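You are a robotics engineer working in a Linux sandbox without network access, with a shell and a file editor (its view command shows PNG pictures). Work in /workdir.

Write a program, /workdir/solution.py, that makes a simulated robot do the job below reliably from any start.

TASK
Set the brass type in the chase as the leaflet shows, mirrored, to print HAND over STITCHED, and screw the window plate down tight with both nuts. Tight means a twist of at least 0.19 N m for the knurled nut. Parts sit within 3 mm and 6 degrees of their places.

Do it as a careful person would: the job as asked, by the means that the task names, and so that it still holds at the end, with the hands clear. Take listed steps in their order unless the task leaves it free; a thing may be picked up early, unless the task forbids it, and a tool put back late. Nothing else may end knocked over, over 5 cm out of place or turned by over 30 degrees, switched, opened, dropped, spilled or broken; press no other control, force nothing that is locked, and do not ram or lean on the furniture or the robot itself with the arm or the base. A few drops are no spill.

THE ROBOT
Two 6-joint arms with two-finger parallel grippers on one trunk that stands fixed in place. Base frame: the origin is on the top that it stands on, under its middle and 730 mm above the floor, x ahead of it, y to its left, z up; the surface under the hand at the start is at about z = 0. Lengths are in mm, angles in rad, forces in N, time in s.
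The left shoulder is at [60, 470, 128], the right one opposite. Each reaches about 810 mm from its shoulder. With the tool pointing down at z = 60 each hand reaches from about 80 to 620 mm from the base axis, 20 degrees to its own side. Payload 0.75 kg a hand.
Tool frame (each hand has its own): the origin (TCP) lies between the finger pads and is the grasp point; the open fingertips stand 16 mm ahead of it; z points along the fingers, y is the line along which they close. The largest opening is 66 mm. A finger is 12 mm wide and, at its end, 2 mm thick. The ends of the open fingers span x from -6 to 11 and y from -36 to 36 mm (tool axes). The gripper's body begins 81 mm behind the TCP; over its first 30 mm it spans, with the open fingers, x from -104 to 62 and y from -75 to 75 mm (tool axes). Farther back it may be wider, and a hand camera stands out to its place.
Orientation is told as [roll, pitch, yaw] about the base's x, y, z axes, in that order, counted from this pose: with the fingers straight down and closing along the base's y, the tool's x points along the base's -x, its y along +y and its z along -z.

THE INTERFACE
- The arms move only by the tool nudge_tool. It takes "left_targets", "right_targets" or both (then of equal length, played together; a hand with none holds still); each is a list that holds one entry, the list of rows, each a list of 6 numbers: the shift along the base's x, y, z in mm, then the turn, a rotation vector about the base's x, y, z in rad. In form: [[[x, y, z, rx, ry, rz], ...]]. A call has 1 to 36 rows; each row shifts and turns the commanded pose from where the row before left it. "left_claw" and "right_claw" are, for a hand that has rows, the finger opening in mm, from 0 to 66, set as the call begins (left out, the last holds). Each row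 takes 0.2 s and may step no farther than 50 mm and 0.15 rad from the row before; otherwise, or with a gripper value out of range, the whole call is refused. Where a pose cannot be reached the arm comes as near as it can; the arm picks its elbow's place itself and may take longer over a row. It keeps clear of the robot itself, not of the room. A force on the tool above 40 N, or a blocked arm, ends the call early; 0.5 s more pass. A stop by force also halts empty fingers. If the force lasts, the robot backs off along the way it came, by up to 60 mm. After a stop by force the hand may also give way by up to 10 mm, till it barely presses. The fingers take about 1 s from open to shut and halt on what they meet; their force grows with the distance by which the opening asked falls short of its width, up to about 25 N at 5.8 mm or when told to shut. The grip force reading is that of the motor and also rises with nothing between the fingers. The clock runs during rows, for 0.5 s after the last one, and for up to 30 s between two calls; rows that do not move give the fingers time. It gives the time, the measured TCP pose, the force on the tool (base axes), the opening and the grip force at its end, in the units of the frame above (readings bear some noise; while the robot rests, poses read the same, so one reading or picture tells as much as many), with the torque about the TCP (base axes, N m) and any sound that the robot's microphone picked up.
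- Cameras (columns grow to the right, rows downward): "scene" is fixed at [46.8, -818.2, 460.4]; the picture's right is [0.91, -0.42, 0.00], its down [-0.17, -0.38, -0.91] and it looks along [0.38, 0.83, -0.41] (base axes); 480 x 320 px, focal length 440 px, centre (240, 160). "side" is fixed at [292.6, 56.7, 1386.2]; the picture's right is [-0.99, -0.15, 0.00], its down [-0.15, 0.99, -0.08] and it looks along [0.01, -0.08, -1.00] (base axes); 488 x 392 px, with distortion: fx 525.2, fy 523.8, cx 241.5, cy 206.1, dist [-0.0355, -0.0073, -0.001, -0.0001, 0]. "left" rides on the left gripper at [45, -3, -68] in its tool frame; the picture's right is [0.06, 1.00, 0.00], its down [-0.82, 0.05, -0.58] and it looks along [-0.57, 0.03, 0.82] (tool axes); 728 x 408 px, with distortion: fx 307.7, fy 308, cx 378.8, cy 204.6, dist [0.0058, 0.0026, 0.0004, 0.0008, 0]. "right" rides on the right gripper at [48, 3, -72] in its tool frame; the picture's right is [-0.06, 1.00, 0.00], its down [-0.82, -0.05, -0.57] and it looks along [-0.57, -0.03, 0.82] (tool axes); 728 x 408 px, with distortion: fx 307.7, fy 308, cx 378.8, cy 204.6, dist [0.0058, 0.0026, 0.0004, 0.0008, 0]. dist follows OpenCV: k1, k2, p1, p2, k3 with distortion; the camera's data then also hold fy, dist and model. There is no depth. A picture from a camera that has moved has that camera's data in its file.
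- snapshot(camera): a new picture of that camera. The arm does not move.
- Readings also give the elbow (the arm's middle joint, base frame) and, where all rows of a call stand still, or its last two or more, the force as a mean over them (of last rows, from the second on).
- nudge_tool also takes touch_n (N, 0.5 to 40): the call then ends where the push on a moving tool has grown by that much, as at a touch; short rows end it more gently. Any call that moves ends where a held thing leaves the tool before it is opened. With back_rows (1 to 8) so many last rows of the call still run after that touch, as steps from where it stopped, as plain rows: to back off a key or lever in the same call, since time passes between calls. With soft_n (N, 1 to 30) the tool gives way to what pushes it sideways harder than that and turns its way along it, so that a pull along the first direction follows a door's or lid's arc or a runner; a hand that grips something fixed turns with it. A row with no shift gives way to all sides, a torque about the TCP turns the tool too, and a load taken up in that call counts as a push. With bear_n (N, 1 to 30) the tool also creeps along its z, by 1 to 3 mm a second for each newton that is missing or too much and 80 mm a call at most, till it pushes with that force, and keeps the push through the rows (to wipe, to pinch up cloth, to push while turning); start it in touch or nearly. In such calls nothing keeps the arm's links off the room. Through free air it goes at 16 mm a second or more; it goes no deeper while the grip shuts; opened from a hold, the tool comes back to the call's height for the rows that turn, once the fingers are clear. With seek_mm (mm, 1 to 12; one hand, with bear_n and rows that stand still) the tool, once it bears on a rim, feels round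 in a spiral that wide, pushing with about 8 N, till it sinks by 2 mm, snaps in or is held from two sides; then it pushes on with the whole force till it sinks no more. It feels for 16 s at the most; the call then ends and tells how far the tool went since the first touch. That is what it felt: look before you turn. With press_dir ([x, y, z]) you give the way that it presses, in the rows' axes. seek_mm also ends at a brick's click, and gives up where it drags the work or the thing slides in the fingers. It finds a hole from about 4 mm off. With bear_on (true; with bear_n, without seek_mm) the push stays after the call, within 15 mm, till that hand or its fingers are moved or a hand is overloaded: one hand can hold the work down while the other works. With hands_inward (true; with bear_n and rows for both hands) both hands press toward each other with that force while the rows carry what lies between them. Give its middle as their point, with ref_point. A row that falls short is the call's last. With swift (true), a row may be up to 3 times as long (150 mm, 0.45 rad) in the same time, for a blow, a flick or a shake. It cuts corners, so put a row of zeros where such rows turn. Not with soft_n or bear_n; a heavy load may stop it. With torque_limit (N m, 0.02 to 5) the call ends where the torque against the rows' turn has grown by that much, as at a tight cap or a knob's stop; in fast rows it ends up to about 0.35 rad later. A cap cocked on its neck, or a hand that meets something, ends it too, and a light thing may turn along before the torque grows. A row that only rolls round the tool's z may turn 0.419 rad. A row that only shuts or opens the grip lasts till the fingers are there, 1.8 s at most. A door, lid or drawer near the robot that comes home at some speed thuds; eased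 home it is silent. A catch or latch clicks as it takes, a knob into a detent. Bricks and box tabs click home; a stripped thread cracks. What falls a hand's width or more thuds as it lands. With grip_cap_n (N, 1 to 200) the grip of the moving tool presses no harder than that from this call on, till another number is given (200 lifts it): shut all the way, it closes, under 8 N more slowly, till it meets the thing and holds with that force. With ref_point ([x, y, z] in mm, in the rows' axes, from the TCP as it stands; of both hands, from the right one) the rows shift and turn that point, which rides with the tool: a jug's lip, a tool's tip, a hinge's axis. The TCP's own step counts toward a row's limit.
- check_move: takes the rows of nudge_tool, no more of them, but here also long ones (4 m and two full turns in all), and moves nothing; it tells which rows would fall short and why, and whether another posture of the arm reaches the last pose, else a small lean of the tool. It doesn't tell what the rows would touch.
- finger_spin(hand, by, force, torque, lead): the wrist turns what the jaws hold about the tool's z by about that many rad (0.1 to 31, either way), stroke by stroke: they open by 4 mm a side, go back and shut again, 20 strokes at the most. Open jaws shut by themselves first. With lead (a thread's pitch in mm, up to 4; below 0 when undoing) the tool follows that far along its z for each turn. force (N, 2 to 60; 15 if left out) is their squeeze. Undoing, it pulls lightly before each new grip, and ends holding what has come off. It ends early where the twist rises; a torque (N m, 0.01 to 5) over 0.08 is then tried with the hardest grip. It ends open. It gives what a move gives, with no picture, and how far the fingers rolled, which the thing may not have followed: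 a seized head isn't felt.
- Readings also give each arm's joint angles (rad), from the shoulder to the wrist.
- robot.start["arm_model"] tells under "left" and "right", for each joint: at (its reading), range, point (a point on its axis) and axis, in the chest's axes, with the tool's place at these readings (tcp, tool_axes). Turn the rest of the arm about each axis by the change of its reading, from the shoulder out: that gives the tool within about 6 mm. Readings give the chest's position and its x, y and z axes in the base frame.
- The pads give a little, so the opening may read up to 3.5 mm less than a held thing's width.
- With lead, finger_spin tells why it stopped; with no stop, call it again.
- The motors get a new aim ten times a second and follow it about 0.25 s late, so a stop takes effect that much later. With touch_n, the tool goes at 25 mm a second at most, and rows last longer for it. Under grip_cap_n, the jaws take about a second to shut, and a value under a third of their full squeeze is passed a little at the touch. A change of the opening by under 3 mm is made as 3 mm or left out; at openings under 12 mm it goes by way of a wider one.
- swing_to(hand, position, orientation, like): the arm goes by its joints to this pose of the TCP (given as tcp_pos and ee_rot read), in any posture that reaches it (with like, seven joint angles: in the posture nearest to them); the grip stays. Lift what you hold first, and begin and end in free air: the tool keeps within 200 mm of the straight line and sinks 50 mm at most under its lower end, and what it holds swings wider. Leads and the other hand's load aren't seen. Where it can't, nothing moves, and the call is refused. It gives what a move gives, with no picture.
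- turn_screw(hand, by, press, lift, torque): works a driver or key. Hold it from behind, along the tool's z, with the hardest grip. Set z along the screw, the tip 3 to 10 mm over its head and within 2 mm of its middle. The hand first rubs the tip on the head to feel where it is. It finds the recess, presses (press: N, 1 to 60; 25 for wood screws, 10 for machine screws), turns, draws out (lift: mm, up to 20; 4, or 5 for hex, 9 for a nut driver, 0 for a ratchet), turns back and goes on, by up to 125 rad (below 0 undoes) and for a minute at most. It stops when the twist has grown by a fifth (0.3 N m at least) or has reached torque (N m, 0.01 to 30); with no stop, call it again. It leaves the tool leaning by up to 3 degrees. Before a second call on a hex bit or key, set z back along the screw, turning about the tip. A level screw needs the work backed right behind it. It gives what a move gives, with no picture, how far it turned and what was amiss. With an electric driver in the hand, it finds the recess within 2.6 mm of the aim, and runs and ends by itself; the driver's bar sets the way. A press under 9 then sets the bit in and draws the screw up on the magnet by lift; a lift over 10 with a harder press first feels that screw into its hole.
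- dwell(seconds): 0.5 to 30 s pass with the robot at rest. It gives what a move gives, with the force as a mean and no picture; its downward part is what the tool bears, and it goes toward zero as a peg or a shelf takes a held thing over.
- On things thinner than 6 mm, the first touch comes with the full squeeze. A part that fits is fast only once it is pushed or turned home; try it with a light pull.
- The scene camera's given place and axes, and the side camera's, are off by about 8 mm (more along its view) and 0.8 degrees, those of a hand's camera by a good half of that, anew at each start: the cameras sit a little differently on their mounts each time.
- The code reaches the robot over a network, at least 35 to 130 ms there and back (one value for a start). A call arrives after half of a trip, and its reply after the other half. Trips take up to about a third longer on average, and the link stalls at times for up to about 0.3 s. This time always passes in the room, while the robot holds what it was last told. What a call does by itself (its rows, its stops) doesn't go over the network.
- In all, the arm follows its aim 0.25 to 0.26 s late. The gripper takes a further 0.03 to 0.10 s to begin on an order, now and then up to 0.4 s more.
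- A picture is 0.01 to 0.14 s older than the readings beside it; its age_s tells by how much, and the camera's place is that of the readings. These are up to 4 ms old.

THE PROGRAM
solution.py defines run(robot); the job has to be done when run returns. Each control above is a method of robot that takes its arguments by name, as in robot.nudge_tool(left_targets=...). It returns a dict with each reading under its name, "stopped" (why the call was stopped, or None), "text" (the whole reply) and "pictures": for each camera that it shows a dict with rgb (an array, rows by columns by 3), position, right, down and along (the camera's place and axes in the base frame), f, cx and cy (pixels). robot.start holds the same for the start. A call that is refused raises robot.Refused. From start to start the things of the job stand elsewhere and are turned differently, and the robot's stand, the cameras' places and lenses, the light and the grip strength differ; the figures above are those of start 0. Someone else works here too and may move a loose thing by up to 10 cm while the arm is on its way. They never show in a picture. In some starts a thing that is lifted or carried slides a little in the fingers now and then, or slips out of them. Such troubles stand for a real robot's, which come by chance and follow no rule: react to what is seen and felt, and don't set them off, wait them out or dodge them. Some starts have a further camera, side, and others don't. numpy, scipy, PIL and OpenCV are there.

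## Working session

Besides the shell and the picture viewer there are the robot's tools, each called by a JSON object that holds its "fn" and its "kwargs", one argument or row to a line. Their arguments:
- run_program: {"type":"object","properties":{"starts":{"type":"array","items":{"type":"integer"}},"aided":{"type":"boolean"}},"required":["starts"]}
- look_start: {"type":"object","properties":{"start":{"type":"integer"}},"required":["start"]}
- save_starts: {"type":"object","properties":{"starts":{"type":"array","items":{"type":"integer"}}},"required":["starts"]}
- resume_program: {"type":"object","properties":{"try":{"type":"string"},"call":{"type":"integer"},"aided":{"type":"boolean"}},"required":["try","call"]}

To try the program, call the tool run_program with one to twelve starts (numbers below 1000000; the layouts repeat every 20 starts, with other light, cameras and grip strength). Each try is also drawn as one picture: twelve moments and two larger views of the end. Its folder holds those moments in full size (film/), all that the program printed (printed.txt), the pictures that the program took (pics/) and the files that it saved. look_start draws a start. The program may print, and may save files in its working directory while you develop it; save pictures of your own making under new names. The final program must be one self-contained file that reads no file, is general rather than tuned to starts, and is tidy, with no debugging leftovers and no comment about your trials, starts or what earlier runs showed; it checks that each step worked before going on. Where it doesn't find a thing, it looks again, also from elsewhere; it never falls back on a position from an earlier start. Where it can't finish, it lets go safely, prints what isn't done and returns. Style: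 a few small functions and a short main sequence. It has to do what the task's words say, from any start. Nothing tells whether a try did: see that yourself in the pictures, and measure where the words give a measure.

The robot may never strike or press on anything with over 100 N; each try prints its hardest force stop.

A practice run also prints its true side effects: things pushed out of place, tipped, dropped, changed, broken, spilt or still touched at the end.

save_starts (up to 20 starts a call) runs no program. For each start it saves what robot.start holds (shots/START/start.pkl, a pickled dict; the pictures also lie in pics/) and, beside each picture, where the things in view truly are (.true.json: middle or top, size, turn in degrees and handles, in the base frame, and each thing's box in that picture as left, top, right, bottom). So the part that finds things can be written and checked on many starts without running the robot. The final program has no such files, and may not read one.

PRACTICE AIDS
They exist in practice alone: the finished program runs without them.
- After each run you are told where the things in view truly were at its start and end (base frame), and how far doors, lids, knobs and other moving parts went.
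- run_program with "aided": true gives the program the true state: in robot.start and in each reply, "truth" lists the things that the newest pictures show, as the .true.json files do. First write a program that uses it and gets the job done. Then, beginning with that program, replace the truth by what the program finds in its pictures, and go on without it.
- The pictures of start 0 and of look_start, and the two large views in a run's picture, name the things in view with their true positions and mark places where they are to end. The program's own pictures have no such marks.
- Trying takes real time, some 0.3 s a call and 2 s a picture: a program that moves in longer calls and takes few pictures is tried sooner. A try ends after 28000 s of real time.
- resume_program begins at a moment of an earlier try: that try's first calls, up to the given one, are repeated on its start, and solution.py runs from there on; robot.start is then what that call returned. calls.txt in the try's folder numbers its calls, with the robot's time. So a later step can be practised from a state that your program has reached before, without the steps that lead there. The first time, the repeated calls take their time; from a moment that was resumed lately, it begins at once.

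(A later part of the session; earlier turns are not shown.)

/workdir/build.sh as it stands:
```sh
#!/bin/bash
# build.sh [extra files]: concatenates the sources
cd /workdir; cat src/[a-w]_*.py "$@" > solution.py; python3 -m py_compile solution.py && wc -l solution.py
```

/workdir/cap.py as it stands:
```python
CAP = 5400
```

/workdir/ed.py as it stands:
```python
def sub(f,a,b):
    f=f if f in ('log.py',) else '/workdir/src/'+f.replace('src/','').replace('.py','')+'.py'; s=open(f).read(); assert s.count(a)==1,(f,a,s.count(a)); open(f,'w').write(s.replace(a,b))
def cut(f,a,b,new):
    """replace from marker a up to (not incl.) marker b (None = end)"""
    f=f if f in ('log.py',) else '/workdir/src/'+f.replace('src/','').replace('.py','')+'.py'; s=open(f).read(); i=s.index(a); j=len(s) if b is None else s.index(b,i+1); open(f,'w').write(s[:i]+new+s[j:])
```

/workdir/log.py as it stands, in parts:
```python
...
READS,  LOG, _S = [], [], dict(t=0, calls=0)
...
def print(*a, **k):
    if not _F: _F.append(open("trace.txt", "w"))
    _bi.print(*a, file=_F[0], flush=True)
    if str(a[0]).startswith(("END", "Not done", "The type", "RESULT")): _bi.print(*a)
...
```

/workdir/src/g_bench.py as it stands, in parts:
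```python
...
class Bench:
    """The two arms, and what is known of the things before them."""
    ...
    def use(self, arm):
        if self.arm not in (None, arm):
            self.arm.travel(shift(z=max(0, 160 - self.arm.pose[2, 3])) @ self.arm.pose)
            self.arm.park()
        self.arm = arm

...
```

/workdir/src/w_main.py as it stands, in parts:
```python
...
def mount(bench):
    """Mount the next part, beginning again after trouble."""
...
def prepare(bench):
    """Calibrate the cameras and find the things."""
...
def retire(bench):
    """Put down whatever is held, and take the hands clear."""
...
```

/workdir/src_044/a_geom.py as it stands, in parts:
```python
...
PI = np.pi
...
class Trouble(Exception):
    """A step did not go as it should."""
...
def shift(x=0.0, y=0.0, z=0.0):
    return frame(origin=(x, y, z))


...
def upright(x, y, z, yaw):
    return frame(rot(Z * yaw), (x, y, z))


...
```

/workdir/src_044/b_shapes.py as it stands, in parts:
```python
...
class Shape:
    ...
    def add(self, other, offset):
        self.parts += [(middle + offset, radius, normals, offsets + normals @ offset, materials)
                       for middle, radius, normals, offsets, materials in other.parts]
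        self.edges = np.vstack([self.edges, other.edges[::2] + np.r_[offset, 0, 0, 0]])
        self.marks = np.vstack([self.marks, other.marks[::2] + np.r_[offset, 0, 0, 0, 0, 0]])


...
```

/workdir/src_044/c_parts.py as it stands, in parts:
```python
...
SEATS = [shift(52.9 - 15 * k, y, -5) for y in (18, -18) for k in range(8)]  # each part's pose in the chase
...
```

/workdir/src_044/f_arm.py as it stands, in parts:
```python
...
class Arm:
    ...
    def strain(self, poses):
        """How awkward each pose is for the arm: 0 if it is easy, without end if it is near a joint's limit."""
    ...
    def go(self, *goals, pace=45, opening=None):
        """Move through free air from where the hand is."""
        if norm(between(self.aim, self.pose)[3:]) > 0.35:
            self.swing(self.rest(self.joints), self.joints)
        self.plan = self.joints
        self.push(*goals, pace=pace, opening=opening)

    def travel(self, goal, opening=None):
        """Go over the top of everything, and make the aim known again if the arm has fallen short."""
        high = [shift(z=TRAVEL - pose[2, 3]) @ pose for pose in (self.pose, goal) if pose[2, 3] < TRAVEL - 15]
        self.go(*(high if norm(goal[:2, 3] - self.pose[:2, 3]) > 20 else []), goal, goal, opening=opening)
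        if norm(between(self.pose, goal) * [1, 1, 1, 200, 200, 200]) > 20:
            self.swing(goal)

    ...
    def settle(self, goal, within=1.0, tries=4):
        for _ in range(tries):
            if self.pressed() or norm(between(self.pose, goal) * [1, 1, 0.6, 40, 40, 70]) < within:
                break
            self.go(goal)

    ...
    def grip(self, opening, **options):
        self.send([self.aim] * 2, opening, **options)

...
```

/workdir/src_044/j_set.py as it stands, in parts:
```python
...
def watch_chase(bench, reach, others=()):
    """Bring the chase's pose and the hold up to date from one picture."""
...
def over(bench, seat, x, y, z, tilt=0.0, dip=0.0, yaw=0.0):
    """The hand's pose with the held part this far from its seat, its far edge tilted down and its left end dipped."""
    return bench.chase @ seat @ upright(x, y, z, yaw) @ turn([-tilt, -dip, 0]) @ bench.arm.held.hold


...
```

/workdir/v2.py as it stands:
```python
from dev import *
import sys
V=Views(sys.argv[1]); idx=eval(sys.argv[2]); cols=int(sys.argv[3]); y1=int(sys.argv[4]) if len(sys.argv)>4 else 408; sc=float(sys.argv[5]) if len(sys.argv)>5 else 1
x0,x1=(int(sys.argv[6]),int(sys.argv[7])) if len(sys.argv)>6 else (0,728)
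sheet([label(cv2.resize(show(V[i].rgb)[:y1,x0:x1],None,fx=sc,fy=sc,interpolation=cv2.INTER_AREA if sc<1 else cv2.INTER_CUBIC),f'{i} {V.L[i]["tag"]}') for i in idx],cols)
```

```bash
cd /workdir && cat > /tmp/e.py <<'E'
from ed import sub
sub('w_main','''    bench.arm.travel(min(hands, key=bench.arm.strain), 50)
    watch_chase(bench, 33)
    bench.seat_in_doubt = False
''','''    bench.seat_in_doubt = False
    bench.arm.travel(min(hands, key=bench.arm.strain), 50)
    watch_chase(bench, 33)
''')
E
./py /tmp/e.py
cat > x13.py <<'E'
CAP = 1150
_approach, _dropped = approach, set()
def approach(bench, seat, place):
    arm = bench.arm
    if "rng" not in _S: _S["rng"] = np.random.default_rng(int(abs(bench.chase[0, 3]) * 1000) % 100000)
    rng = _S["rng"]
    if bench.count < 16 and bench.count not in _dropped:
        _dropped.add(bench.count)
        _approach(bench, seat, place)
        p = (rng.uniform(-7, -1), rng.uniform(-1, 1), rng.uniform(26, 34))
        arm.go(over(bench, seat, *p)); arm.settle(over(bench, seat, *p))
        if rng.random() < 0.6:
            p = (p[0] - 2, p[1], 12); arm.go(over(bench, seat, *p), pace=8); watch_chase(bench, 8); arm.settle(over(bench, seat, *p))
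        print("   DROP %d at %s" % (bench.count, np.round(p)))
        try:
            arm.grip(20); arm.go(shift(z=30) @ arm.pose, pace=14); arm.grip(0)
        except Trouble: arm.grip(0)
        raise Trouble("dropped")
    _approach(bench, seat, place)
def main(robot):
    bench = Bench(robot)
    try:
        prepare(bench)
        while bench.count < 16: mount(bench)
    except Unfinished as e: print("END", e, bench.count)
    finally:
        print("RESULT count", bench.count, "drops", len(_dropped))
        retire(bench)
E
./build.sh log.py x13.py
```

```text
1909 solution.py
```

{"fn": "run_program", "kwargs": {
  "starts": [0,4,8,9,12,16],
  "aided": true
}}

```text
start 0: the program ran to its end; ended at 756 s after 570 calls; force stops 1, the hardest at 43 N; side effects: none; picture: runs/047_start0/film.png
truly, at the start (base frame, mm): type chase middle [337.0, -60.0, 29.0], turned -91.0 degrees; letter a block middle [290.0, 284.0, 27.0], turned 79.0 degrees; letter c block middle [426.0, 287.0, 27.0], turned 152.0 degrees; letter d block middle [344.0, 149.0, 27.0], turned 27.0 degrees; letter d block middle [458.0, -35.0, 27.0], turned 97.0 degrees; letter e block middle [338.0, 267.0, 27.0], turned 74.0 degrees; letter h block middle [454.0, 221.0, 27.0], turned 38.0 degrees; letter h block middle [459.0, 134.0, 27.0], turned -179.0 degrees; letter i block middle [400.0, 153.0, 27.0], turned 56.0 degrees; letter n block middle [457.0, -105.0, 27.0], turned 82.0 degrees; letter s block middle [291.0, -241.0, 27.0], turned 60.0 degrees; letter t block middle [382.0, -406.0, 27.0], turned 31.0 degrees; letter t block middle [384.0, -344.0, 27.0], turned -80.0 degrees; blank spacing block middle [421.0, -116.0, 25.0], turned -124.0 degrees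; blank spacing block middle [451.0, -243.0, 25.0], turned -134.0 degrees; lozenge block middle [427.0, -363.0, 27.0], turned -58.0 degrees
truly, at the end (base frame, mm): type chase middle [334.0, -65.0, 29.0], turned -91.0 degrees; letter a block middle [242.0, -199.0, 24.0], turned -91.0 degrees; letter c block middle [426.0, 287.0, 27.0], turned 152.0 degrees; letter d block middle [344.0, 149.0, 27.0], turned 27.0 degrees; letter d block middle [458.0, -35.0, 27.0], turned 97.0 degrees; letter e block middle [338.0, 267.0, 27.0], turned 74.0 degrees; letter h block middle [454.0, 221.0, 27.0], turned 38.0 degrees; letter h block middle [351.0, -88.0, 37.0], turned -91.0 degrees; letter i block middle [400.0, 153.0, 27.0], turned 56.0 degrees; letter n block middle [457.0, -105.0, 27.0], turned 82.0 degrees; letter s block middle [291.0, -241.0, 27.0], turned 60.0 degrees; letter t block middle [382.0, -406.0, 27.0], turned 31.0 degrees; letter t block middle [384.0, -344.0, 27.0], turned -80.0 degrees; blank spacing block middle [372.0, -235.0, 25.0], turned 180.0 degrees; blank spacing block middle [351.0, -118.0, 35.0], turned 89.0 degrees; lozenge block middle [421.0, -203.0, 27.0], turned 88.0 degrees
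END DEV TIME CAP 3
RESULT count 3 drops 4
END t=756 calls 405 views 162 real 1163 cpu 119 mem 320

start 4: the program ran to its end; ended at 741 s after 659 calls; force stops 0; side effects: none; picture: runs/047_start4/film.png
truly, at the start (base frame, mm): type chase middle [250.0, 46.0, 29.0], turned -90.0 degrees; letter a block middle [254.0, 375.0, 27.0], turned -90.0 degrees; letter c block middle [310.0, 282.0, 27.0], turned -136.0 degrees; letter d block middle [365.0, 225.0, 27.0], turned -54.0 degrees; letter d block middle [321.0, 139.0, 27.0], turned -101.0 degrees; letter h block middle [366.0, 277.0, 27.0], turned 24.0 degrees; letter h block middle [187.0, 259.0, 27.0], turned 123.0 degrees; letter i block middle [339.0, 76.0, 27.0], turned -172.0 degrees; letter n block middle [330.0, -146.0, 27.0], turned 17.0 degrees; letter s block middle [314.0, -33.0, 27.0], turned 74.0 degrees; letter t block middle [384.0, -213.0, 27.0], turned -138.0 degrees; letter t block middle [363.0, -296.0, 27.0], turned -47.0 degrees; blank spacing block middle [378.0, -7.0, 25.0], turned 22.0 degrees; blank spacing block middle [210.0, -112.0, 25.0], turned 71.0 degrees; lozenge block middle [282.0, -274.0, 27.0], turned 1.0 degrees; lozenge block middle [226.0, -177.0, 27.0], turned -23.0 degrees
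truly, at the end (base frame, mm): type chase middle [251.0, 45.0, 29.0], turned -90.0 degrees; letter a block middle [269.0, 37.0, 37.0], turned -90.0 degrees; letter c block middle [310.0, 282.0, 27.0], turned -136.0 degrees; letter d block middle [339.0, 23.0, 24.0], turned 151.0 degrees; letter d block middle [269.0, 67.0, 37.0], turned -90.0 degrees; letter h block middle [269.0, 22.0, 37.0], turned -90.0 degrees; letter h block middle [187.0, 259.0, 27.0], turned 123.0 degrees; letter i block middle [339.0, 76.0, 27.0], turned -172.0 degrees; letter n block middle [269.0, 52.0, 37.0], turned -90.0 degrees; letter s block middle [339.0, 159.0, 27.0], turned -57.0 degrees; letter t block middle [384.0, -213.0, 27.0], turned -138.0 degrees; letter t block middle [363.0, -296.0, 27.0], turned -47.0 degrees; blank spacing block middle [269.0, -8.0, 35.0], turned -90.0 degrees; blank spacing block middle [269.0, 98.0, 35.0], turned 90.0 degrees; lozenge block middle [269.0, 81.0, 37.0], turned -90.0 degrees; lozenge block middle [269.0, 7.0, 37.0], turned 90.0 degrees
END DEV TIME CAP 8
RESULT count 8 drops 9
END t=741 calls 456 views 197 real 1175 cpu 131 mem 331

start 8: the program ran to its end; ended at 717 s after 597 calls; force stops 3, the hardest at 48 N; side effects: none; picture: runs/047_start8/film.png
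truly, at the start (base frame, mm): type chase middle [243.0, 41.0, 29.0], turned -87.0 degrees; letter a block middle [234.0, 376.0, 27.0], turned -169.0 degrees; letter c block middle [317.0, 304.0, 27.0], turned -95.0 degrees; letter d block middle [345.0, 84.0, 27.0], turned 81.0 degrees; letter d block middle [375.0, 8.0, 27.0], turned 107.0 degrees; letter e block middle [303.0, 345.0, 27.0], turned -157.0 degrees; letter h block middle [226.0, 298.0, 27.0], turned 40.0 degrees; letter h block middle [317.0, 245.0, 27.0], turned -45.0 degrees; letter i block middle [339.0, -89.0, 27.0], turned 174.0 degrees; letter n block middle [368.0, -135.0, 27.0], turned 109.0 degrees; letter s block middle [364.0, -32.0, 27.0], turned 47.0 degrees; letter t block middle [384.0, -200.0, 27.0], turned 5.0 degrees; letter t block middle [377.0, -264.0, 27.0], turned -156.0 degrees; blank spacing block middle [309.0, -18.0, 25.0], turned -96.0 degrees; blank spacing block middle [199.0, -102.0, 25.0], turned 101.0 degrees; lozenge block middle [226.0, -223.0, 27.0], turned -87.0 degrees
truly, at the end (base frame, mm): type chase middle [244.0, 40.0, 29.0], turned -87.0 degrees; letter a block middle [262.0, 33.0, 37.0], turned -87.0 degrees; letter c block middle [317.0, 304.0, 27.0], turned -95.0 degrees; letter d block middle [261.0, 65.0, 39.0], turned -71.0 degrees; letter d block middle [323.0, 107.0, 27.0], turned -52.0 degrees; letter e block middle [303.0, 345.0, 27.0], turned -157.0 degrees; letter h block middle [226.0, 298.0, 27.0], turned 40.0 degrees; letter h block middle [263.0, 18.0, 37.0], turned -87.0 degrees; letter i block middle [339.0, -89.0, 27.0], turned 174.0 degrees; letter n block middle [262.0, 48.0, 37.0], turned 93.0 degrees; letter s block middle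 [364.0, -32.0, 27.0], turned 47.0 degrees; letter t block middle [384.0, -200.0, 27.0], turned 5.0 degrees; letter t block middle [377.0, -264.0, 27.0], turned -156.0 degrees; blank spacing block middle [309.0, -18.0, 25.0], turned -96.0 degrees; blank spacing block middle [264.0, -12.0, 35.0], turned -87.0 degrees; lozenge block middle [226.0, -223.0, 27.0], turned -87.0 degrees
END DEV TIME CAP 5
RESULT count 5 drops 6
END t=717 calls 401 views 184 real 1180 cpu 135 mem 324

start 9: the program ran to its end; ended at 730 s after 604 calls; force stops 0; side effects: none; picture: runs/047_start9/film.png
truly, at the start (base frame, mm): type chase middle [250.0, 46.0, 29.0], turned -90.0 degrees; letter a block middle [326.0, 298.0, 27.0], turned 27.0 degrees; letter c block middle [348.0, 364.0, 27.0], turned -117.0 degrees; letter d block middle [351.0, 98.0, 27.0], turned 53.0 degrees; letter d block middle [313.0, 115.0, 27.0], turned -77.0 degrees; letter e block middle [282.0, 284.0, 27.0], turned -10.0 degrees; letter h block middle [252.0, 280.0, 27.0], turned -10.0 degrees; letter h block middle [350.0, 207.0, 27.0], turned 49.0 degrees; letter i block middle [376.0, 30.0, 27.0], turned -154.0 degrees; letter n block middle [233.0, -98.0, 27.0], turned -54.0 degrees; letter s block middle [185.0, -99.0, 27.0], turned 126.0 degrees; letter t block middle [381.0, -182.0, 27.0], turned 21.0 degrees; letter t block middle [223.0, -207.0, 27.0], turned -69.0 degrees; blank spacing block middle [339.0, -74.0, 25.0], turned 3.0 degrees; blank spacing block middle [187.0, -163.0, 25.0], turned -11.0 degrees; lozenge block middle [284.0, -303.0, 27.0], turned 114.0 degrees
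truly, at the end (base frame, mm): type chase middle [250.0, 46.0, 29.0], turned -90.0 degrees; letter a block middle [268.0, 38.0, 37.0], turned -90.0 degrees; letter c block middle [348.0, 364.0, 27.0], turned -117.0 degrees; letter d block middle [351.0, 98.0, 27.0], turned 53.0 degrees; letter d block middle [268.0, 67.0, 37.0], turned -90.0 degrees; letter e block middle [282.0, 284.0, 27.0], turned -10.0 degrees; letter h block middle [252.0, 280.0, 27.0], turned -10.0 degrees; letter h block middle [268.0, 23.0, 37.0], turned 90.0 degrees; letter i block middle [376.0, 30.0, 27.0], turned -154.0 degrees; letter n block middle [268.0, 53.0, 37.0], turned -90.0 degrees; letter s block middle [185.0, -99.0, 27.0], turned 126.0 degrees; letter t block middle [381.0, -182.0, 27.0], turned 21.0 degrees; letter t block middle [223.0, -207.0, 27.0], turned -69.0 degrees; blank spacing block middle [268.0, -7.0, 35.0], turned -90.0 degrees; blank spacing block middle [344.0, -56.0, 25.0], turned 57.0 degrees; lozenge block middle [268.0, 84.0, 37.0], turned -90.0 degrees
END DEV TIME CAP 7
RESULT count 7 drops 7
END t=730 calls 411 views 173 real 1161 cpu 138 mem 308

start 12: the program ran to its end; ended at 776 s after 585 calls; force stops 0; side effects: none; picture: runs/047_start12/film.png
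truly, at the start (base frame, mm): type chase middle [303.0, 10.0, 29.0], turned 92.0 degrees; letter a block middle [212.0, 353.0, 27.0], turned -29.0 degrees; letter c block middle [282.0, 392.0, 27.0], turned 107.0 degrees; letter d block middle [185.0, 238.0, 27.0], turned 44.0 degrees; letter d block middle [251.0, 212.0, 27.0], turned 72.0 degrees; letter e block middle [358.0, 358.0, 27.0], turned -20.0 degrees; letter h block middle [370.0, 320.0, 27.0], turned -163.0 degrees; letter h block middle [215.0, 93.0, 27.0], turned 113.0 degrees; letter i block middle [331.0, 185.0, 27.0], turned -11.0 degrees; letter n block middle [379.0, 135.0, 27.0], turned 19.0 degrees; letter s block middle [383.0, -45.0, 27.0], turned -15.0 degrees; letter t block middle [243.0, -251.0, 27.0], turned -126.0 degrees; letter t block middle [287.0, -233.0, 27.0], turned -93.0 degrees; blank spacing block middle [238.0, 15.0, 25.0], turned -173.0 degrees; blank spacing block middle [223.0, -53.0, 25.0], turned -55.0 degrees; lozenge block middle [235.0, -338.0, 7.0], turned 80.0 degrees
truly, at the end (base frame, mm): type chase middle [305.0, 13.0, 29.0], turned 92.0 degrees; letter a block middle [287.0, 21.0, 37.0], turned 92.0 degrees; letter c block middle [282.0, 392.0, 27.0], turned 107.0 degrees; letter d block middle [288.0, -11.0, 37.0], turned 95.0 degrees; letter d block middle [251.0, 212.0, 27.0], turned 72.0 degrees; letter e block middle [358.0, 358.0, 27.0], turned -20.0 degrees; letter h block middle [370.0, 320.0, 27.0], turned -163.0 degrees; letter h block middle [286.0, 35.0, 37.0], turned -88.0 degrees; letter i block middle [331.0, 185.0, 27.0], turned -11.0 degrees; letter n block middle [287.0, 6.0, 37.0], turned 92.0 degrees; letter s block middle [383.0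, -45.0, 27.0], turned -15.0 degrees; letter t block middle [243.0, -251.0, 27.0], turned -126.0 degrees; letter t block middle [287.0, -233.0, 27.0], turned -93.0 degrees; blank spacing block middle [255.0, 155.0, 25.0], turned -151.0 degrees; blank spacing block middle [285.0, 65.0, 35.0], turned 92.0 degrees; lozenge block middle [247.0, -113.0, 22.0], turned -62.0 degrees
END DEV TIME CAP 6
RESULT count 6 drops 7
END t=776 calls 380 views 179 real 1156 cpu 182 mem 332

start 16: the program ran to its end; ended at 783 s after 596 calls; force stops 0; side effects: none; picture: runs/047_start16/film.png
truly, at the start (base frame, mm): type chase middle [425.0, 28.0, 29.0], turned -106.0 degrees; letter a block middle [413.0, 364.0, 27.0], turned 27.0 degrees; letter c block middle [483.0, 296.0, 27.0], turned -76.0 degrees; letter d block middle [316.0, 158.0, 27.0], turned 68.0 degrees; letter d block middle [356.0, 203.0, 27.0], turned -83.0 degrees; letter e block middle [452.0, 378.0, 27.0], turned -31.0 degrees; letter h block middle [394.0, 317.0, 27.0], turned -135.0 degrees; letter h block middle [296.0, 251.0, 27.0], turned -162.0 degrees; letter i block middle [315.0, 25.0, 27.0], turned -119.0 degrees; letter n block middle [382.0, -165.0, 27.0], turned 35.0 degrees; letter s block middle [469.0, -128.0, 27.0], turned -46.0 degrees; letter t block middle [387.0, -246.0, 27.0], turned -52.0 degrees; letter t block middle [373.0, -291.0, 27.0], turned -58.0 degrees; blank spacing block middle [425.0, -127.0, 25.0], turned 23.0 degrees; blank spacing block middle [325.0, -164.0, 25.0], turned -90.0 degrees; lozenge block middle [430.0, -252.0, 27.0], turned -128.0 degrees
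truly, at the end (base frame, mm): type chase middle [432.0, 21.0, 29.0], turned -107.0 degrees; letter a block middle [448.0, 13.0, 37.0], turned -106.0 degrees; letter c block middle [483.0, 296.0, 27.0], turned -76.0 degrees; letter d block middle [316.0, 158.0, 27.0], turned 68.0 degrees; letter d block middle [356.0, 203.0, 27.0], turned -83.0 degrees; letter e block middle [452.0, 378.0, 27.0], turned -31.0 degrees; letter h block middle [443.0, -2.0, 37.0], turned -107.0 degrees; letter h block middle [281.0, 320.0, 27.0], turned -160.0 degrees; letter i block middle [315.0, 25.0, 27.0], turned -119.0 degrees; letter n block middle [455.0, 38.0, 35.0], turned -26.0 degrees; letter s block middle [469.0, -128.0, 27.0], turned -46.0 degrees; letter t block middle [387.0, -246.0, 27.0], turned -52.0 degrees; letter t block middle [373.0, -291.0, 27.0], turned -58.0 degrees; blank spacing block middle [425.0, -127.0, 25.0], turned 23.0 degrees; blank spacing block middle [434.0, -32.0, 32.0], turned -131.0 degrees; lozenge block middle [439.0, -16.0, 37.0], turned 73.0 degrees
END DEV TIME CAP 4
RESULT count 4 drops 5
END t=783 calls 431 views 163 real 1162 cpu 119 mem 313
```

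```bash
cd /workdir && for s in 0 16; do echo "#### $s"; awk '/^== /{p=1} p' runs/047_start$s/trace.txt | grep -v "^    v[0-9]" | cut -c1-125 | head -75; done; grep -h "FALLEN" runs/047*/trace.txt | awk '{print $3}' | sort | uniq -c
```

```text
#### 0
== _ 0  t=39 view 20 real 146 cpu 31
  sight v20 _ [ 408 -114   20 -125] 0.95 -> _ [ 421 -117   25 -123] 0.89
  pick right skew 0.0 cost 0.14 direct 1 lean None op 28 x [5.4 8.4 0.1] z [ 0.1 -0.2 10. ]
   held v23 op 13.0 off [-0.2 -0.1 -1.3  0.1  0.3  0.2]
   DROP 0 at [-3. -0. 12.]
   TROUBLE dropped
   IN PLACE False [-3.9 -0.5 -1.  -0.4 -0.2  0.1] q 0.90/82
   FALLEN IN False v27
  sight v28 _ [ 355 -115   38  -89] 1.00 -> _ [ 354 -110   35  -90] 0.85
  pick right skew 0.0 cost 5.33 direct 1 lean None op 28 x [ 0.  10.   0.1] z [ 0.2 -0.1 10. ]
   held v31 op 10.1 off [-1.2 -0.  -1.1  0.6 -0.5  0.5]
   TROUBLE stopped in row 1 (right hand): the held thing left the tool; the commanded pose is now the measured one
   IN PLACE False [-0.3  0.1  1.  -0.1  0.1  1.8] q 0.14/13
   FALLEN IN False v33
  sight v34 _ [ 355 -115   38  -89] 1.00 -> None
  sight v35 _ [ 452 -249   23 -133] 0.91 -> _ [ 450 -244   25   47] 0.88
  pick right skew 0.0 cost 0.13 direct 1 lean None op 28 x [6.8 7.3 0.1] z [ 0.1 -0.1 10. ]
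   held v38 op 13.0 off [ 0.3  0.  -1.2 -0.1  0.8  0. ]
   TROUBLE something lies in the way
   TROUBLE something lies in the way
   TROUBLE something lies in the way
  ASIDE v45 _ [ 420 -140   25   30] 1.00
   IN PLACE False [-1.  -1.4  0.5  0.2 -0.4  0.2] q 0.16/17
   FALLEN IN False v47
  sight v48 _ [ 354 -115   38  -89] 1.00 -> None
  sight v49 _ [ 420 -140   25   30] 1.00 -> _ [ 417 -136   25   30] 0.90
  pick right skew 0.0 cost 0.12 direct 1 lean None op 28 x [8.7 5.  0. ] z [-0.  -0.1 10. ]
   held v52 op 12.8 off [ 0.4  0.   0.4  0.2 -0.1  0.5]
   TROUBLE something lies in the way
   TROUBLE something lies in the way
   TROUBLE something lies in the way
  ASIDE v59 _ [ 420 -140   25   29] 1.00
   IN PLACE False [-0.5 -0.4  1.4  0.1 -0.4  0.1] q 0.11/12
   FALLEN IN False v61
  sight v62 _ [ 354 -115   38  -89] 1.00 -> None
  sight v63 _ [ 417 -134   23   31] 0.86 -> _ [ 416 -139   25 -149] 0.91
  pick right skew 0.0 cost 0.13 direct 1 lean None op 28 x [8.6 5.1 0. ] z [ 0.  -0.1 10. ]
   held v66 op 12.8 off [-0.5  0.  -0.5  0.2 -0.2 -0. ]
   TROUBLE something lies in the way
   TROUBLE something lies in the way
   TROUBLE something lies in the way
  ASIDE v73 _ [ 400 -140   25   30] 1.00
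   IN PLACE False [-0.4 -0.9  1.6 -0.2 -0.5 -1.3] q 0.08/8
   FALLEN IN False v75
  sight v76 _ [ 354 -115   38  -89] 1.00 -> _ [ 394 -135   24   29] 0.81
  sight v77 _ [ 394 -135   24   29] 0.81 -> _ [ 395 -132   25 -150] 0.90
  pick right skew 0.0 cost 0.23 direct 1 lean None op 28 x [ 8.6  5.1 -0. ] z [ 0.1 -0.1 10. ]
   held v80 op 13.0 off [ 1.4  0.1 -0.5 -0.1 -0.7  0.3]
   TROUBLE something lies in the way
   TROUBLE something lies in the way
   TROUBLE stopped in row 1 (right hand): the force on the tool passed its limit at 43 N (the readings are from after the sto
  ASIDE v90 _ [ 420 -160   25 -150] 1.00
   IN PLACE False [-0.5  2.   1.4 -0.4 -0.2  1.4] q 0.16/16
   FALLEN IN False v92
  sight v93 _ [ 354 -115   38  -89] 1.00 -> ?~-1.0 [ 353 -117   33  -37] 0.84
  sight v94 ?~-1.0 [ 353 -117   33  -37] 0.84 -> ?~-0.2 [ 350 -112   30  146] 0.90
  pick right skew 0.0 cost 9.21 direct 0 lean 0.17 op 37 x [ 8.2 -5.5 -1.7] z [ 1.4 -1.   9.8]
   held v98 op 19.4 off [ 2.1  0.1  6.7 -0.6  1.2 -1. ]
  ASIDE v99 ?~-0.2 [ 380 -240   24 -180] 1.00
  sight v100 _ [ 421 -159   25   30] 0.92 -> _ [ 421 -159   24 -149] 0.90
  pick right skew 0.0 cost 0.13 direct 1 lean None op 28 x [ 8.6  5.1 -0.1] z [ 0.2 -0.1 10. ]
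   held v104 op 12.8 off [ 0.5  0.1 -0.6 -0.   0.1  0.6]
   IN PLACE True [ 0.4 -0.6 -0.9 -0.5 -0.3 -0.5] q 0.83/77
== * 1  t=464 view 111 real 730 cpu 86
  sight v111 * [ 264 -306   33  118] 0.92 -> * [ 267 -302   25  117] 0.90
  pick right skew 0.0 cost 0.16 direct 1 lean None op 28 x [-4.5  8.9  0.2] z [ 0.1 -0.2 10. ]
   held v114 op 13.0 off [ 0.7 -0.  -0.8  0.1  0.2 -0.5]
   DROP 1 at [-4. -1. 32.]
   TROUBLE dropped
   IN PLACE False [ 0.7  1.7 -0.1 -0.7 -0.1  2.2] q 0.17/21
   FALLEN IN False v117
  sight v118 * [ 354 -100   38  -89] 1.00 -> None
  sight v119 * [ 424 -366   26  -56] 0.84 -> * [ 425 -364   24  -56] 0.96
  pick right skew 0.0 cost 0.17 direct 1 lean None op 28 x [ 5.6 -8.3  0. ] z [ 0.2  0.2 10. ]
   held v123 op 13.0 off [-0.8  0.  -1.4 -0.1 -0.2 -0.1]
#### 16
== _ 0  t=40 view 20 real 149 cpu 33
  sight v20 _ [ 333 -165   21   91] 0.95 -> _ [ 328 -167   24  -87] 0.76
  pick right skew 0.0 cost 0.43 direct 1 lean None op 28 x [-0.4  9.9 -1.6] z [-0.2  1.6  9.9]
   held v23 op 13.0 off [-1.4 -0.  -1.9 -0.9  0.3  0. ]
   DROP 0 at [-5. -1. 30.]
   TROUBLE dropped
   IN PLACE False [-3.  -0.1  1.5 -0.  -0.  -0.1] q 0.34/36
   FALLEN IN False v26
  sight v27 _ [ 431  -28   36 -104] 1.00 -> _~-0.2 [ 431  -23   15 -104] 0.83
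  sight v28 _~-0.2 [ 431  -23   15 -104] 0.83 -> _ [433 -20  36  77] 0.88
  sight v29 _ [433 -20  36  77] 0.88 -> _ [433 -22  34  75] 0.80
  pick right skew 0.0 cost 4.94 direct 1 lean None op 28 x [-2.5 -9.6 -1.5] z [-0.6 -1.4  9.9]
   held v36 op 13.0 off [-0.3 -0.  -0.5  0.4  1.1  0. ]
   IN PLACE True [ 0.7 -1.4 -1.   0.4 -1.1 -1.3] q 0.58/40
== * 1  t=182 view 42 real 310 cpu 46
  sight v42 * [ 430 -254   23   54] 0.90 -> * [ 431 -255   28   54] 0.82
  pick right skew 0.0 cost 0.54 direct 1 lean None op 28 x [ 5.8  7.9 -1.7] z [0.7 1.6 9.9]
   held v45 op 13.0 off [-0.6  0.  -1.8 -0.3 -0.3 -1. ]
   DROP 1 at [-4. -0. 12.]
   TROUBLE dropped
   IN PLACE False [ 1.9 -0.6  2.8 -0.2  0.6  0.1] q 0.20/29
   FALLEN IN False v49
  sight v50 * [ 435  -13   36 -104] 1.00 -> * [ 434  -10   34 -105] 0.60
  pick right skew 0.0 cost 1.01 direct 1 lean None op 28 x [2.3 9.2 3.3] z [-1.1 -3.1  9.4]
   TROUBLE the lozenge is not where it was
  sight v54 * [ 434  -10   34 -105] 0.60 -> * [436  -8  35  76] 0.77
  pick right skew 0.0 cost 1.30 direct 1 lean None op 28 x [-2.4 -9.6 -1.5] z [-0.5 -1.4  9.9]
   held v58 op 13.2 off [ 0.3  0.1  0.7 -0.2 -0.3 -0.1]
   IN PLACE False [-3.7 -0.2 -0.4 -0.9 -0.3 -0.2] q 0.70/96
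  sight v63 * [ 435  -12   37 -104] 1.00 -> * [437  -9  35  75] 0.80
  pick right skew 0.0 cost 1.27 direct 1 lean None op 28 x [-2.5 -9.6 -1.4] z [-0.4 -1.4  9.9]
   held v67 op 13.0 off [-0.4  0.1  1.5 -0.2 -0.6 -0.4]
   IN PLACE False [-1.2 -0.2  1.6 -0.7  0.1 -0.1] q 0.28/41
  sight v76 * [ 435  -15   36 -104] 1.00 -> * [ 436  -10   36 -104] 0.75
== H 2  t=326 view 77 real 504 cpu 63
  sight v77 H [311 266  29  18] 0.89 -> None
  sight v78 H [402 336  25  44] 0.85 -> H [ 408  313   35 -138] 0.87
  pick left skew 0.0 cost 0.74 direct 1 lean None op 28 x [6.  5.3 6. ] z [-4.5 -4.   8. ]
   held v81 op 13.0 off [ 0.7 -0.1  2.   0.2 -0.   0.3]
   DROP 2 at [-8. -1. 12.]
   TROUBLE dropped
   IN PLACE False [-2.1 -0.2  0.3  0.5  0.8 -1.2] q 0.17/32
   FALLEN IN False v85
  sight v86 H [ 442    8   33 -106] 1.00 -> H [ 438   15   23 -109] 0.84
  sight v87 H [ 438   15   23 -109] 0.84 -> None
  sight v88 _~-0.2 [410 219  13 100] 0.77 -> None
  sight v89 ?~-1.0 [523 314  10  91] 0.72 -> None
  SEARCH ['H', '?'] near [523.4 313.8  10. ] view 90
  sight v93 H [451  23  22  72] 0.83 -> H [ 447   17   33 -108] 0.84
  sight v94 H [ 447   17   33 -108] 0.84 -> H [ 443   16   37 -105] 0.75
  sight v95 H [ 443   16   37 -105] 0.75 -> H [442  21  24  71] 0.82
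  pick left skew 0.0 cost 1.13 direct 1 lean None op 28 x [-2.9 -8.3  4.8] z [1.5 4.6 8.7]
   held v100 op 13.0 off [ 6.2 -1.5  6.3  4.3 -0.6 -3.1]
  ASIDE v102 H [320 -80  26 -90] 1.00
  sight v103 H [320 -80  26 -90] 1.00 -> H [328 -82  24 -84] 0.83
  pick right skew 0.0 cost 0.55 direct 1 lean None op 28 x [-1.   9.8 -1.7] z [-0.4  1.7  9.8]
   held v106 op 13.0 off [-0.8  0.1 -0.3 -0.2  0.3  0.4]
   IN PLACE True [-0.5 -0.5 -0.8 -0.5 -0.4 -0.4] q 0.71/110
== A 3  t=518 view 112 real 748 cpu 93
  sight v112 A [418 381  26  24] 0.90 -> A [422 366  31  24] 0.95
  pick left skew 0.0 cost 0.59 direct 1 lean None op 28 x [8.4 3.6 4.1] z [-3.6 -2.   9.1]
   held v115 op 13.0 off [-0.5 -0.1 -1.6  0.6 -0.3  0.4]
   DROP 3 at [-5. -0. 29.]
   TROUBLE dropped
   IN PLACE False [-3.3  0.   2.8  0.7  0.1 -0.8] q 0.36/63
   FALLEN IN False v118
  sight v119 A [ 447   22   34 -106] 1.00 -> A [ 446   30   26 -107] 0.82
  pick left skew 0.0 cost 1.02 direct 1 lean None op 28 x [-2.9 -9.1  3. ] z [0.8 2.9 9.5]
   held v125 op 13.2 off [-1.7  0.1  2.  -0.8  0.1 -0.8]
  ASIDE v137 A [360  60  25 -89] 1.00
   IN PLACE False [-1.6 -0.3 -0.7  0.1 -0.2 -0.1] q 0.06/9
   FALLEN IN False v139
  sight v140 A [ 450   19   34 -106] 1.00 -> None
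  sight v141 A [365  57  19 -84] 0.82 -> A [367  63  17 -89] 0.91
  pick left skew 0.0 cost 0.59 direct 1 lean None op 28 x [ 0.  -9.5  3. ] z [-0.5  3.   9.5]
     42 False
      5 True
```

```bash
cd /workdir && awk '/^== \* 1/{p=1} p' runs/047_start0/trace.txt | grep -v "^    v[0-9]" | cut -c1-125 | tail -n +12; ./py v2.py 047_start0 "117,128,131,132,133,134,135,136,140,141,145,150" 4 330 0.75 150 600
```

```text
   held v123 op 13.0 off [-0.8  0.  -1.4 -0.1 -0.2 -0.1]
   TROUBLE something lies in the way
   TROUBLE something lies in the way
   TROUBLE something lies in the way
  ASIDE v131 * [ 420 -200   25   90] 1.00
   IN PLACE True [ 0.8 -0.6  1.2 -0.   0.   0.3] q 0.77/86
   FALLEN IN True v133
== H 2  t=576 view 134 real 899 cpu 99
  sight v134 H [450 139  24  -1] 0.93 -> H [ 462  145   22 -179] 0.90
  pick left skew 0.0 cost 0.65 direct 1 lean None op 28 x [8.5 0.  5.2] z [-5.2 -0.3  8.5]
   held v140 op 13.0 off [ 1.  -0.2  0.1  0.3  0.  -0.1]
   DROP 2 at [-8. -1. 12.]
   TROUBLE dropped
   TROUBLE it found no way there; nothing moved
   TEXT 627.4 None ['left hand out of reach, approached as far as the arm can: row 5 (row 5: the arm is stretched; short by 1
  sight v143 H [355 -71  25 -93] 0.00 -> H [351 -81  37 -89] 0.82
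  pick right skew 0.0 cost 0.51 direct 1 lean None op 28 x [-0.1 10.   0.1] z [ 0.2 -0.1 10. ]
   held v147 op 13.0 off [ 0.1 -0.  -0.   0.6  0.4  0.7]
   IN PLACE True [ 0.4 -0.3 -0.7 -0.6 -1.   0.1] q 0.92/130
== A 3  t=671 view 152 real 1047 cpu 108
  sight v152 A [280 285  27  78] 0.92 -> A [287 292  26  78] 0.86
  pick left skew 0.0 cost 0.72 direct 1 lean None op 28 x [2.  9.1 3.5] z [-0.3 -3.5  9.3]
   held v155 op 13.0 off [ 1.  -0.2 -0.8  0.3 -0.   0.1]
   DROP 3 at [-3. -0. 30.]
   TROUBLE dropped
   TROUBLE it found no way there; nothing moved
   TEXT 708.1 None ['left hand out of reach, approached as far as the arm can: row 5 (row 5: the arm is stretched; short by 1
  sight v157 A [351 -61  25 -94] 0.00 -> ?~-0.1 [356 -69  36  91] 0.73
  pick right skew 0.0 cost 6.84 direct 0 lean 0.0 op 37 x [-0.2 10.  -0. ] z [ 0. -0. 10.]
   held v160 op 22.6 off [ 0.9 -1.4 -2.   4.7  1.5  0.1]
  ASIDE v161 ?~-0.0 [ 240 -200   25   90] 1.00
END DEV TIME CAP 3
RESULT count 3 drops 4
   TROUBLE None
END t=756 calls 405 views 162 real 1163 cpu 119 mem 320
```

View /workdir/view/a.png

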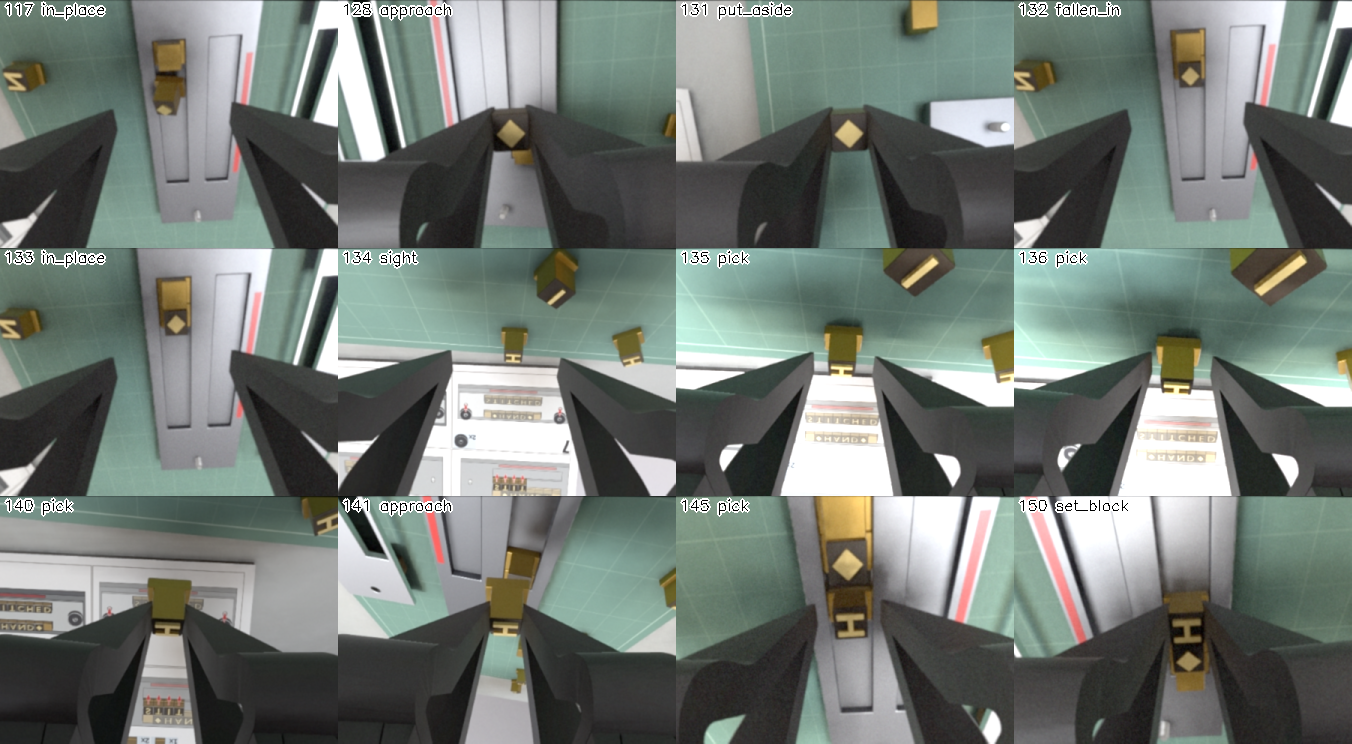

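```bash
cd /workdir && cat > /tmp/e.py <<'E'
from ed import sub
sub('w_main','''    hands = [bench.chase @ SEATS[bench.count] @ upright(0, 0, 85, yaw) for yaw in (0, PI)]
    bench.seat_in_doubt = False
    bench.arm.travel(min(hands, key=bench.arm.strain), 50)
''','''    bench.seat_in_doubt = False
    hands = [bench.chase @ SEATS[bench.count] @ upright(0, 0, 85, yaw) for yaw in (0, PI)]
    arm, hand = min(((arm, hand) for arm in bench.arms for hand in hands), key=lambda way: way[0].strain(way[1]))
    bench.use(arm)
    arm.travel(hand, 50)
''')
E
./py /tmp/e.py; rm -rf src_048; cp -r src src_048; ./build.sh log.py cap.py
```

```text
1884 solution.py
```

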